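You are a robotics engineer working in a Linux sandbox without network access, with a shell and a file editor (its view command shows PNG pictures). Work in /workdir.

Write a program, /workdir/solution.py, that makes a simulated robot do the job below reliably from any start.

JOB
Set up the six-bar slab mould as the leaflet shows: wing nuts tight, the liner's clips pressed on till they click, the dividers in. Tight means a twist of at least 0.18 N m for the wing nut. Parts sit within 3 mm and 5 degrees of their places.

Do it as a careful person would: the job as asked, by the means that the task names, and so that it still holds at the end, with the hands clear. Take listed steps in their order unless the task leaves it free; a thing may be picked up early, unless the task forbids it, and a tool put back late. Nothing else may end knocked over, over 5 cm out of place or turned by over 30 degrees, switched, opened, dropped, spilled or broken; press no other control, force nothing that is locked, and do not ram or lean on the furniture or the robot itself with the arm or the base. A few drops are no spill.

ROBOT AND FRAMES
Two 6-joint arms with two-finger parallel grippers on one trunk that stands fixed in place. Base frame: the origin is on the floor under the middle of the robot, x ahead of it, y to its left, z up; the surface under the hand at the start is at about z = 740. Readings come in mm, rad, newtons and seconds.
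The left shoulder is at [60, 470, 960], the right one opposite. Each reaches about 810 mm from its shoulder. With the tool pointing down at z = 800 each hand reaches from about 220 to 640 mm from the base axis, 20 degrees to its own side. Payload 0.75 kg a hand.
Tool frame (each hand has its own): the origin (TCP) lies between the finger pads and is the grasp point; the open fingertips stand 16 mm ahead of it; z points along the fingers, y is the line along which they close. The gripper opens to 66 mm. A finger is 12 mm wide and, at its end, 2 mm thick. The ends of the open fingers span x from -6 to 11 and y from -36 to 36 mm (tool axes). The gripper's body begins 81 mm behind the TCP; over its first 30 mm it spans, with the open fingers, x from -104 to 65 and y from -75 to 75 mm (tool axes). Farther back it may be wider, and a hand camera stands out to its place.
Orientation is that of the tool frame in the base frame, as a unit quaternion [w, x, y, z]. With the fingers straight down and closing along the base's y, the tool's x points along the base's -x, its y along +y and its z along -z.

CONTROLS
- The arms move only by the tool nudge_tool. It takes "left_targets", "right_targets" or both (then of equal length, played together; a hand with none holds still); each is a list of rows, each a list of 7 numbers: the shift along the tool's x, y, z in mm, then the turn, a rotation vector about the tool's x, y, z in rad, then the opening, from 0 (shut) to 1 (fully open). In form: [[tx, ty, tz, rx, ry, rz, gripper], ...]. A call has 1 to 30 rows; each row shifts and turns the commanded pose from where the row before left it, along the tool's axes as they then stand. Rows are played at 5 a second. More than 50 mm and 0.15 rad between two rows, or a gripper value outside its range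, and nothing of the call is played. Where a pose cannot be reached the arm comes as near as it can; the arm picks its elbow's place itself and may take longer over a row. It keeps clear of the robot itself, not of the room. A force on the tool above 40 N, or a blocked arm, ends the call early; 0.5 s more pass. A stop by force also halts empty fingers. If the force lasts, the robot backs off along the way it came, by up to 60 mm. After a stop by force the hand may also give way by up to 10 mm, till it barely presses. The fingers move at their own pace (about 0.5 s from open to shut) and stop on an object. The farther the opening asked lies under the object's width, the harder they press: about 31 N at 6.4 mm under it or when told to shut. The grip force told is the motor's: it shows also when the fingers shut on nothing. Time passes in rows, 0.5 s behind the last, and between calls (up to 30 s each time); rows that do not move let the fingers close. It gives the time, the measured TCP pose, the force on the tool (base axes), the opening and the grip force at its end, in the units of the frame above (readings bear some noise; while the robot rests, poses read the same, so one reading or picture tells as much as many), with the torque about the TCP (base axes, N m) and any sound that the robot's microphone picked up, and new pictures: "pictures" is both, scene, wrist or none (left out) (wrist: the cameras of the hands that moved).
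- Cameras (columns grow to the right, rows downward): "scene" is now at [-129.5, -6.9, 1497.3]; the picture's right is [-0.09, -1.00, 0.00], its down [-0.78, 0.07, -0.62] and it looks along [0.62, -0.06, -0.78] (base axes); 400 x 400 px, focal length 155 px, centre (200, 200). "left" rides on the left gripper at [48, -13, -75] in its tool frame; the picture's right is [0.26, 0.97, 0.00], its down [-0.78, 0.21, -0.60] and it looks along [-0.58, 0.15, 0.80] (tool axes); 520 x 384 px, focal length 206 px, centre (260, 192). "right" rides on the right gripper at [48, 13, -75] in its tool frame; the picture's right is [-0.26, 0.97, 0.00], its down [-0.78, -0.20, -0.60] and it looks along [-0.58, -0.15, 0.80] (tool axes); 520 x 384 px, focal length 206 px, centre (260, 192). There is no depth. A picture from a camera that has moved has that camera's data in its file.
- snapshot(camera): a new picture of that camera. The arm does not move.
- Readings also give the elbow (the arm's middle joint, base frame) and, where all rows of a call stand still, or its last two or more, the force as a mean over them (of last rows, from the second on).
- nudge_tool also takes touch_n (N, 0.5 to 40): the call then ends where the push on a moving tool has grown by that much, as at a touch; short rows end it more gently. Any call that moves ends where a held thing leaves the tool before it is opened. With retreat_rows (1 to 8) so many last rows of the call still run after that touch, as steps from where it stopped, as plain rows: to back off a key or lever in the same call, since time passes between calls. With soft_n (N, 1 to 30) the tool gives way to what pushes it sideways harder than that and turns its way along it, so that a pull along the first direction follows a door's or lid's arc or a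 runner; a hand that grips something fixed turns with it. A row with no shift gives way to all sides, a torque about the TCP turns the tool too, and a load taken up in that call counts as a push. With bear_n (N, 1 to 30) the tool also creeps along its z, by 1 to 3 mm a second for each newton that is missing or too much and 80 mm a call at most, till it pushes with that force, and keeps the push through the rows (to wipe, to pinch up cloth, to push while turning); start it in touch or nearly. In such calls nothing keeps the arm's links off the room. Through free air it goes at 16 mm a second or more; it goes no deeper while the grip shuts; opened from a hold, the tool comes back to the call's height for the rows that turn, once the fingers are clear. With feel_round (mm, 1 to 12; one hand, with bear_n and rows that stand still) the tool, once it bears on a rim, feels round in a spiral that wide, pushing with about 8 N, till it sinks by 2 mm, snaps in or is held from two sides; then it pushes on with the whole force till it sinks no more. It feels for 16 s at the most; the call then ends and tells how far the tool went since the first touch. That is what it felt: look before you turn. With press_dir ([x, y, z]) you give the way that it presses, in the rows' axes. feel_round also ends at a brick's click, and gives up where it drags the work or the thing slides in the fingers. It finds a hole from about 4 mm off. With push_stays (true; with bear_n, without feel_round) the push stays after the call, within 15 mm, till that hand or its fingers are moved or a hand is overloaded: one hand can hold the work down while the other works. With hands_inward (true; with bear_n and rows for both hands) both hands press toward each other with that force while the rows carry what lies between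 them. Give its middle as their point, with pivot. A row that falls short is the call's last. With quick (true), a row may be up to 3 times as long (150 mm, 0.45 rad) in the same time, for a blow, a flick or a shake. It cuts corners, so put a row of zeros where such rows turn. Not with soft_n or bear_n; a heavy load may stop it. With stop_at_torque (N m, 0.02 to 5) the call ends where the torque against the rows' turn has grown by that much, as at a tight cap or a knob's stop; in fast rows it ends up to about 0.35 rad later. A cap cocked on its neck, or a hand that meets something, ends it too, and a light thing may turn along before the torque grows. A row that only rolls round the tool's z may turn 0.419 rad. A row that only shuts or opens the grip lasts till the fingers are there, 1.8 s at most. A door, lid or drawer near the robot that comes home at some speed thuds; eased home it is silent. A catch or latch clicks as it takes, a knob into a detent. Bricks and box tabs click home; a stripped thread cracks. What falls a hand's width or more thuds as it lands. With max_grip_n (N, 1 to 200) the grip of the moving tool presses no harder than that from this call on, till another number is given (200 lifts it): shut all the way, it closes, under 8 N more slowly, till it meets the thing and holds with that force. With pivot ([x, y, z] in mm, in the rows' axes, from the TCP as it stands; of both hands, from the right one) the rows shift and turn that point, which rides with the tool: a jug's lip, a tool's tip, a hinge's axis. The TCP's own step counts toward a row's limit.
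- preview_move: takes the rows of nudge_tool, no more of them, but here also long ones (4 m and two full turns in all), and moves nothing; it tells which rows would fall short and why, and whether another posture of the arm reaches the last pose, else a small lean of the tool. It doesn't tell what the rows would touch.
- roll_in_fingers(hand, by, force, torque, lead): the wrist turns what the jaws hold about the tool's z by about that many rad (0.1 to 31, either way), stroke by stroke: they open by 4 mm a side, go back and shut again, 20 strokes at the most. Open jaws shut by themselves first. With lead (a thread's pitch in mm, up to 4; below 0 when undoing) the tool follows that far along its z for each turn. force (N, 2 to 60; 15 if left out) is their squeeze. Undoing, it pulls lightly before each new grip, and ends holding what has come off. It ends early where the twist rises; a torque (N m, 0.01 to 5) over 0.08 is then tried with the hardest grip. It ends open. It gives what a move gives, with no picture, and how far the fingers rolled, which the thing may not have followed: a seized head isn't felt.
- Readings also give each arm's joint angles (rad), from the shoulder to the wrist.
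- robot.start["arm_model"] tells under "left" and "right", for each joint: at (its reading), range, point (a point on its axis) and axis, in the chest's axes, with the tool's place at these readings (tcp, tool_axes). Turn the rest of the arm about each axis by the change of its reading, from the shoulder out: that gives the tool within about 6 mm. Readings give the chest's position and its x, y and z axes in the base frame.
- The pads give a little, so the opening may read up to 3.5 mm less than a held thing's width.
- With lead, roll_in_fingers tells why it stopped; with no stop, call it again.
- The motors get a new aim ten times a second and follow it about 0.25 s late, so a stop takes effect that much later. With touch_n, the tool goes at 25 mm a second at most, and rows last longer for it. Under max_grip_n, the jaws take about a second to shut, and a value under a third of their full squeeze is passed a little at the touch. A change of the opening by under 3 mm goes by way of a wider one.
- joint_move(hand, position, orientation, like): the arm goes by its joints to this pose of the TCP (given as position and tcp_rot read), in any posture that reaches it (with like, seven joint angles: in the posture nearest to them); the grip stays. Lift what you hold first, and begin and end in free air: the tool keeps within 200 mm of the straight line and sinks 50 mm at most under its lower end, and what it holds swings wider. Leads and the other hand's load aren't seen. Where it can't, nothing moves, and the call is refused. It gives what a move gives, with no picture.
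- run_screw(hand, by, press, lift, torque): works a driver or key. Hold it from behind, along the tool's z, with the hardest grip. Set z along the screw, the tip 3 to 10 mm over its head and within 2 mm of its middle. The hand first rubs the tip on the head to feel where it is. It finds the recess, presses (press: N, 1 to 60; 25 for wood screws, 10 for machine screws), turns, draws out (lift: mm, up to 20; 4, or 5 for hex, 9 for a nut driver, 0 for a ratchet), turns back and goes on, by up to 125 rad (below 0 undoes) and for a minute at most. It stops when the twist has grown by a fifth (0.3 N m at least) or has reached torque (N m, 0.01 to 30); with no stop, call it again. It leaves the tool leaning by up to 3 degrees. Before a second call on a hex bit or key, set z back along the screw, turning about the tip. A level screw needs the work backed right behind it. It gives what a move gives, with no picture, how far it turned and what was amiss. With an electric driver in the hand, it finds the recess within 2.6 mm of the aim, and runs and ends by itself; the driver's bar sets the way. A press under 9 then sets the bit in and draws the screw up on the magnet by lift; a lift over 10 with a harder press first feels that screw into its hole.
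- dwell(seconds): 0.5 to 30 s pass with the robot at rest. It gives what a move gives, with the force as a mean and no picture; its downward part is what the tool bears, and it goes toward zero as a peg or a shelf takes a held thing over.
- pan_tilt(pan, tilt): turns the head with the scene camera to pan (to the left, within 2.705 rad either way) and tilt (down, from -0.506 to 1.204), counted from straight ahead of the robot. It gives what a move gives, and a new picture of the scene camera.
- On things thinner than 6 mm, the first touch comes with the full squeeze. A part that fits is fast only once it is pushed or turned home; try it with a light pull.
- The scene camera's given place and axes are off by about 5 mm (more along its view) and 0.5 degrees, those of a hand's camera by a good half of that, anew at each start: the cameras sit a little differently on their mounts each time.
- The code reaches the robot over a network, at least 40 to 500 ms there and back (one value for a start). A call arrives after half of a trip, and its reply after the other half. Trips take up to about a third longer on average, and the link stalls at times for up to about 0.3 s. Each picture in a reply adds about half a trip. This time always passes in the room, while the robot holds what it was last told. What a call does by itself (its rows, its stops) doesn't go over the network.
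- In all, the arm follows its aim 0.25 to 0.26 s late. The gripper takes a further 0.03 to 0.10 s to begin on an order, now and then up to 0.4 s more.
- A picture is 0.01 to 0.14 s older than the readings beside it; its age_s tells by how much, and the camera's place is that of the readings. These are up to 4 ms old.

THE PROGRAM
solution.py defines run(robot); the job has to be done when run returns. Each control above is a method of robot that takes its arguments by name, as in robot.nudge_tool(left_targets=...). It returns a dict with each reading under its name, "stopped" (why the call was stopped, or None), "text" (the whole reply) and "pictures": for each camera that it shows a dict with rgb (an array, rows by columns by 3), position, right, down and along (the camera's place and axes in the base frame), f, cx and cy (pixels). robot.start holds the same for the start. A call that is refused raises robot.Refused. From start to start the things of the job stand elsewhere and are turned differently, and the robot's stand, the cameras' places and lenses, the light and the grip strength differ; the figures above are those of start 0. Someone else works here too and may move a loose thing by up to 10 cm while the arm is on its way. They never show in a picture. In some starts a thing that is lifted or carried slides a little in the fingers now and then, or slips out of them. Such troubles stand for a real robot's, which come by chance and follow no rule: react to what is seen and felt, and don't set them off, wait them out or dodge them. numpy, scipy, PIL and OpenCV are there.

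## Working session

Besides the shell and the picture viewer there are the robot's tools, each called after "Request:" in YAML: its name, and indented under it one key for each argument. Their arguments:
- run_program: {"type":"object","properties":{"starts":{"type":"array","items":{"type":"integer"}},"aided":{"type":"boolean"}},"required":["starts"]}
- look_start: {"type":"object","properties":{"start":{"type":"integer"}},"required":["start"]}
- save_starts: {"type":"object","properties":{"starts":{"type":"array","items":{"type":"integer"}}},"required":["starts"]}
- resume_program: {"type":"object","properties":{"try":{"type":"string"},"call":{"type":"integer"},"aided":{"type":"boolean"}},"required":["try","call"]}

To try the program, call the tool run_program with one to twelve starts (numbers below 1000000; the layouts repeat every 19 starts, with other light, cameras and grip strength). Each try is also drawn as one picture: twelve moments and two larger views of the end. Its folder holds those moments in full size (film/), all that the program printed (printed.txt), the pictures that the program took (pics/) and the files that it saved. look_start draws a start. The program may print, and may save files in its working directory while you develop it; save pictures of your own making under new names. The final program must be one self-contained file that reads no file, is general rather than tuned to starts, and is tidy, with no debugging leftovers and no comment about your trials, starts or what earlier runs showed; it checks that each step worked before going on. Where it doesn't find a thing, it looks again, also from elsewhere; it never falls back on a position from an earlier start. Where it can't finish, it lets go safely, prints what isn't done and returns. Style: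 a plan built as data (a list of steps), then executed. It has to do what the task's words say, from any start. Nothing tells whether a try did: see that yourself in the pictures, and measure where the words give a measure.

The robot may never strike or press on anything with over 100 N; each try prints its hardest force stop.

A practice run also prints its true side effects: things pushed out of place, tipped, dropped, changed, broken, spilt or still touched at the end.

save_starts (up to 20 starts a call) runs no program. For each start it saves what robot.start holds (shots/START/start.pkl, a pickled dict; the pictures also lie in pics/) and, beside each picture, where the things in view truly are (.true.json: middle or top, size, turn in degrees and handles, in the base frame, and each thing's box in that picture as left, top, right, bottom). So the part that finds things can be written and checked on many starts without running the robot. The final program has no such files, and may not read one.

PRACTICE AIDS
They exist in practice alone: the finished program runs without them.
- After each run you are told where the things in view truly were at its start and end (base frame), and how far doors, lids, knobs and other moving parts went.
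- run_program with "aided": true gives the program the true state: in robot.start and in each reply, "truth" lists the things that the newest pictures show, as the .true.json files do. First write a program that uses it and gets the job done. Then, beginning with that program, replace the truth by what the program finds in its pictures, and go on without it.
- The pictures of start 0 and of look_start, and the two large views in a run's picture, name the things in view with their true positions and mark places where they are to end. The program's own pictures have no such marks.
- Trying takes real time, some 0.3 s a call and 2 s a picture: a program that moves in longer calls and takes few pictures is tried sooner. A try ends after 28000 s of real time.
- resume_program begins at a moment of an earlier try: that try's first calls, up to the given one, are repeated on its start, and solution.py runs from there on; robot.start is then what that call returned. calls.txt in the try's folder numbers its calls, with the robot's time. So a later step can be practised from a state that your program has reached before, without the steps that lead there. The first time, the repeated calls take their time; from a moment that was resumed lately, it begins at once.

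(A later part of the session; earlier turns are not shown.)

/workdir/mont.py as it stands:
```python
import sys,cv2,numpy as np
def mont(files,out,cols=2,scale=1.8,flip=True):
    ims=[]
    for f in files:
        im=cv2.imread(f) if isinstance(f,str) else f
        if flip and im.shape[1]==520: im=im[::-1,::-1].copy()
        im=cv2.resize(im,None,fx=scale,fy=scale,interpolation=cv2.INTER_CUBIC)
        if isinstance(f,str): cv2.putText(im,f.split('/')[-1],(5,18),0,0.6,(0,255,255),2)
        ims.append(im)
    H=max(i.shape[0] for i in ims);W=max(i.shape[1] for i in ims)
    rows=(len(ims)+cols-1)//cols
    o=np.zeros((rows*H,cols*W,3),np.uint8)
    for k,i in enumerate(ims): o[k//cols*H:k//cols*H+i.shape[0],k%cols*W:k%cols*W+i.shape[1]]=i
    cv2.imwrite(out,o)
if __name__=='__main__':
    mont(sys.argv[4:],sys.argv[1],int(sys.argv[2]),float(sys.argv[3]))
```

View /tmp/f307.png

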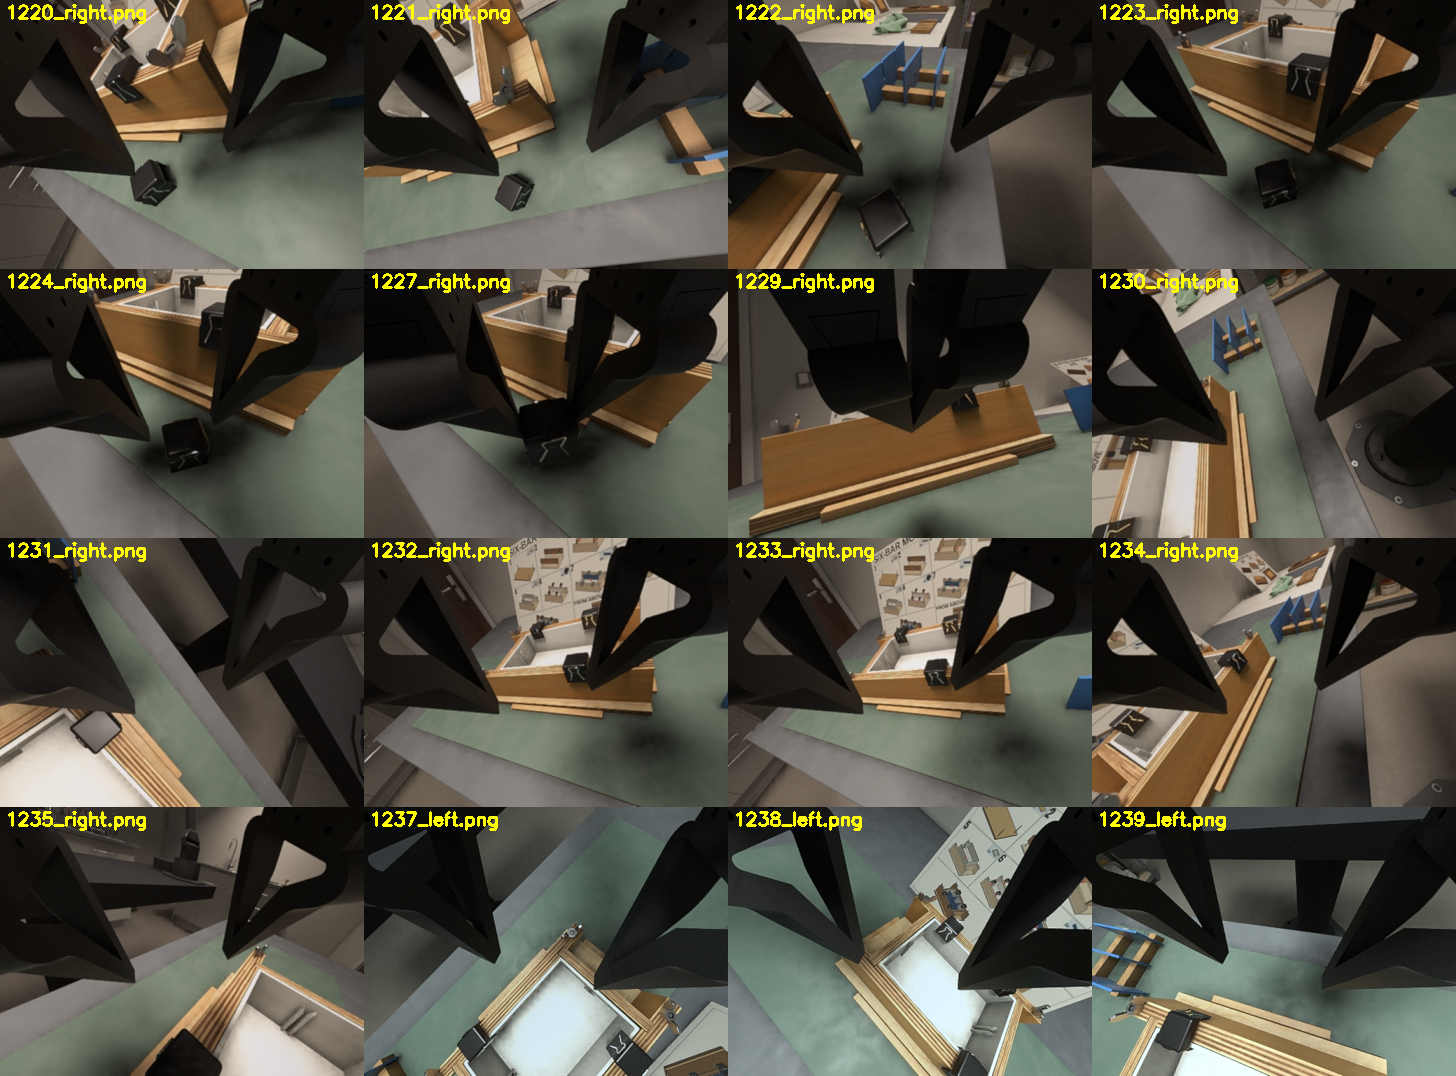

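```bash
cd /workdir; F=""; for n in 257 273 292 304 331 356 373 380 390 393 412 413 423 430 436 439; do F="$F runs/061_start311/pics/${n}_left.png"; done; python3 mont.py /tmp/f311.png 4 0.7 $F; grep -n "def tighten" -A95 solution.py | head -190
```

```text
2571:    def tighten(self, step):
2572-        """Does a nut up stroke by stroke till it is down and tight."""
2573-        self.guide, seat = self.base, apply(self.base.pose, step.place[:3])
2574-        nut = min((part for part in self.world.parts if part.kind is NUT and part.seated), key=lambda part: norm(part.middle - seat))
2575-        progress = Progress(nut.pose[2, 3] - seat[2])
2576-        for _ in range(MAX_STROKES):
2577-            move, path = self.face_nut(nut, progress)
2578-            if move:
2579-                self.stroke(nut, move, path, progress)
2580-            if progress.tight:
2581-                break
2582-        else:
2583-            raise Trouble('the wing nut does not get tight')
2584-        pose = self.see_nut(nut)
2585-        self.world.put(nut, settled(pose, np.clip(pose[2, 3], seat[2], seat[2] + 6)), ON_STUD)
2586-        if pose[2, 3] > seat[2] + 1.5:
2587-            raise Trouble('the wing nut is not down yet')
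2588-        print('         it is down, and the twist on it has read %.2f N m' % progress.peak_twist)
2589-        return nut
2590-
2591-    def press_clips(self, clips):
2592-        """Presses the clips in turn till the missing click comes, or each has borne the hardest push."""
2593-        for force, clip in product((22, 32), clips):
2594-            if self.clicks < STOCK[CLIP]:
2595-                self.press_down(clip, force)
2596-        print('         the missing click %s' % ('did not come' if self.clicks < STOCK[CLIP] else 'has come'))
2597-        self.clicks, self.clicked = STOCK[CLIP], False
2598-
2599-    def review(self, _):
2600-        """Looks at the finished mould: every part has to show in its place."""
2601-        sightings = {part: part.sightings for part in self.world.parts if part.seated}
2602-        views = self.circle(self.base.middle, (230, 280), 25, 3)
2603-        for part, before in sightings.items():
2604-            if part.kind is SHORT_DIVIDER and self.straighten(part, views):
2605-                raise Trouble('a short divider was askew')
2606-            if part.sightings == before:
2607-                self.circle(part.middle, (140, 180), 35, 3)
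2608-            if part.sightings == before and part is not self.base:
2609-                self.world.lose(part)
2610-                raise Trouble('the %s does not show in its place' % part.kind.name)
2611-        if self.clicks < STOCK[CLIP]:
2612-            self.press_clips([part for part in sightings if part.kind is CLIP])
2613-            raise Trouble('a clip was heard to pop, so the clips were pressed again')
2614-
2615-
2616-# ---------------------------------------------------------------- the job
2617-
2618-@dataclass(eq=False)
2619-class Step:
2620-    """Something to do. For a part it tells the place on the base: x, y, z and turn; see Seat for `entry` and `early`."""
2621-    name: str
2622-    action: callable
2623-    kind: Kind = None
2624-    place: tuple = None
2625-    entry: float = 0.0
2626-    early: float = 0.0
2627-    guide: Kind = None  # the seated part that it goes into, if that has play on the base
2628-
2629-
2630-FAR, NEAR, LEFT, RIGHT = 1, -1, 1, -1
2631-CORNERS = {'near left': (NEAR, LEFT), 'near right': (NEAR, RIGHT), 'far left': (FAR, LEFT), 'far right': (FAR, RIGHT)}
2632-CLIP_X, CLIP_Y, DIVIDER_FOOT = 71.5, 62.0, BASE_TOP + LINER_FLOOR
2633-ATTEMPTS = 10
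2634-
2635-PLAN = [
2636-    Step('find the parts', Fitter.find_parts),
2637-    Step('put on the far long wall', Fitter.insert, LONG_WALL, (FAR * STUD_X, 0, BASE_TOP, 90), 70, 55),
2638-    Step('put on the near long wall', Fitter.insert, LONG_WALL, (NEAR * STUD_X, 0, BASE_TOP, -90), 70, 55),
2639-    Step('put in the right end wall', Fitter.insert, END_WALL, (0, RIGHT * GROOVE_Y, BASE_TOP, 0), 62, 30),
2640-    Step('put in the left end wall', Fitter.insert, END_WALL, (0, LEFT * GROOVE_Y, BASE_TOP, 0), 62, 30),
2641-    *[Step('%s the %s wing nut' % (verb, corner), action, NUT, (x * STUD_X, y * STUD_Y, WALL_TOP, None), 8, 7)
2642-      for corner, (x, y) in CORNERS.items() for verb, action in (('start', Fitter.start_nut), ('tighten', Fitter.tighten))],
2643-    Step('put in the liner', Fitter.insert, LINER, (0, 0, BASE_TOP, 90), 62, 35),
2644-    *[Step('press on the %s clip' % corner, Fitter.clip_on, CLIP, (x * CLIP_X, y * CLIP_Y, WALL_TOP - 15.5, 90), 15.5)
2645-      for corner, (x, y) in reversed(CORNERS.items())],
2646-    Step('put in the long divider', Fitter.insert, LONG_DIVIDER, (0, 0, DIVIDER_FOOT, 90), 58, 20, LINER),
2647-    Step('put in the left short divider', Fitter.insert, SHORT_DIVIDER, (0, LEFT * 30, DIVIDER_FOOT, 0), 58, 20, LONG_DIVIDER),
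2648-    Step('put in the right short divider', Fitter.insert, SHORT_DIVIDER, (0, RIGHT * 30, DIVIDER_FOOT, 0), 58, 20, LONG_DIVIDER),
2649-    Step('check the mould', Fitter.review),
2650-]
2651-
2652-
2653-def run(robot):
2654-    fitter = Fitter(robot)
2655-    results, attempts = {}, Counter()
2656-
2657-    def undone():
2658-        return [step for step in PLAN if step not in results or results[step] and not results[step].seated]
2659-
2660-    while undone() and attempts[undone()[0]] < ATTEMPTS:
2661-        step = undone()[0]
2662-        fitter.whim = min(attempts[step], 3)
2663-        attempts[step] += 1
2664-        print('%5.0f s  %s' % (fitter.reply['time'], step.name))
2665-        try:
2666-            results[step] = step.action(fitter, step)
```

View /tmp/f311.png

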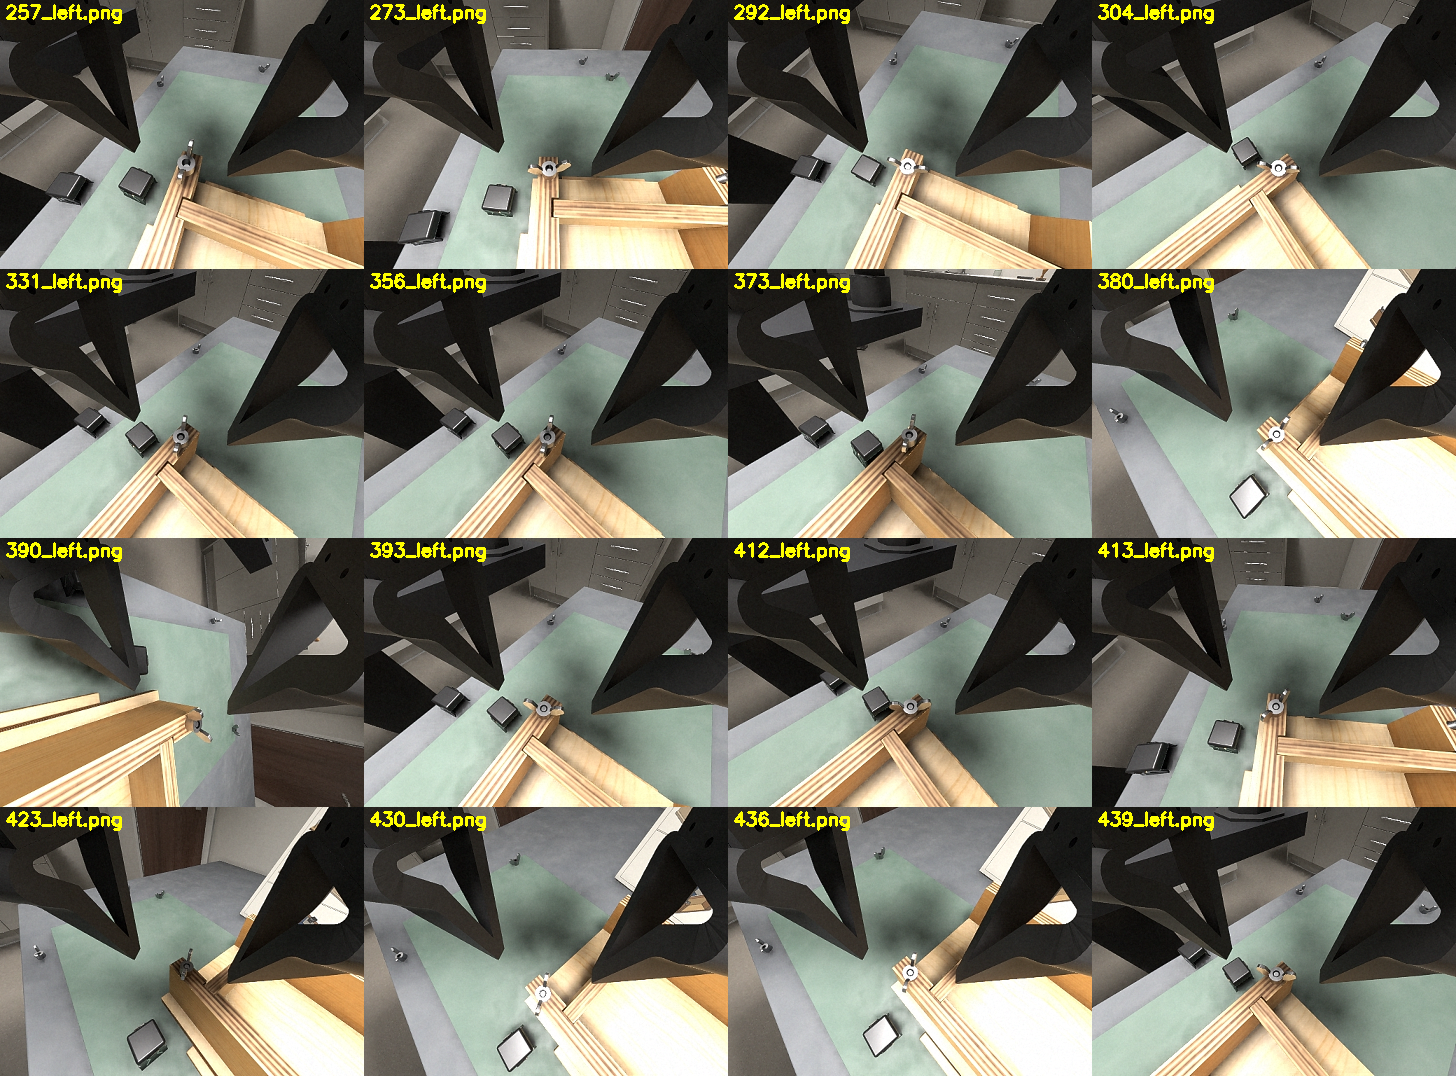

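```bash
cd /workdir; cmp solution.py runs/061_start311/solution.py && echo "identical to the file that was run"; python3 -m py_compile solution.py && echo compiles; grep -n -E "open\(|pickle|imwrite|imread|truth|np\.save|np\.load" solution.py | head; for s in 302 303 304 305; do echo "== $s"; grep -E "trouble|Not done|click|twist|Done|done" runs/060_start$s/printed.txt | sed 's/^ *//' | sort | uniq -c; done; for s in 306 308 309 310; do echo "== $s"; grep -E "trouble|Not done|click|twist|Done|done" runs/061_start$s/printed.txt | sed 's/^ *//' | sort | uniq -c; done
```

```text
identical to the file that was run
compiles
== 302
      1 it is down, and the twist on it has read 0.37 N m
      1 it is down, and the twist on it has read 0.53 N m
      1 it is down, and the twist on it has read 0.55 N m
      1 it is down, and the twist on it has read 0.56 N m
      1 trouble: the long wall does not go in
      1 trouble: the long wall is not where it was
      1 trouble: the long wall slipped out of the fingers
      2 trouble: the right arm did not get where it was sent
== 303
      1 it is down, and the twist on it has read 0.17 N m
      2 it is down, and the twist on it has read 0.51 N m
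      1 it is down, and the twist on it has read 0.55 N m
== 304
      1 it is down, and the twist on it has read 0.44 N m
      1 it is down, and the twist on it has read 0.53 N m
      2 it is down, and the twist on it has read 0.55 N m
      1 trouble: a clip was heard to pop, so the clips were pressed again
      2 trouble: the clip does not go in
== 305
      1 it is down, and the twist on it has read 0.17 N m
      1 it is down, and the twist on it has read 0.56 N m
      1 it is down, and the twist on it has read 0.59 N m
      1 it is down, and the twist on it has read 0.62 N m
      1 trouble: a clip was heard to pop, so the clips were pressed again
      6 trouble: the clip is not where it was
      1 trouble: the wing nut is not where it was
== 306
      1 it is down, and the twist on it has read 0.46 N m
      1 it is down, and the twist on it has read 0.51 N m
      1 it is down, and the twist on it has read 0.54 N m
      1 it is down, and the twist on it has read 0.59 N m
== 308
      1 it is down, and the twist on it has read 0.51 N m
      1 it is down, and the twist on it has read 0.53 N m
      1 it is down, and the twist on it has read 0.57 N m
      1 it is down, and the twist on it has read 0.66 N m
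== 309
      1 it is down, and the twist on it has read 0.51 N m
      1 it is down, and the twist on it has read 0.53 N m
      1 it is down, and the twist on it has read 0.54 N m
      1 it is down, and the twist on it has read 0.55 N m
      1 the missing click has come
      1 trouble: a clip was heard to pop, so the clips were pressed again
      2 trouble: the clip does not go in
      2 trouble: the clip is not where it was
== 310
      1 it is down, and the twist on it has read 0.51 N m
      1 it is down, and the twist on it has read 0.52 N m
      1 it is down, and the twist on it has read 0.55 N m
      1 it is down, and the twist on it has read 0.56 N m
      1 trouble: the wing nut is not where it was
```

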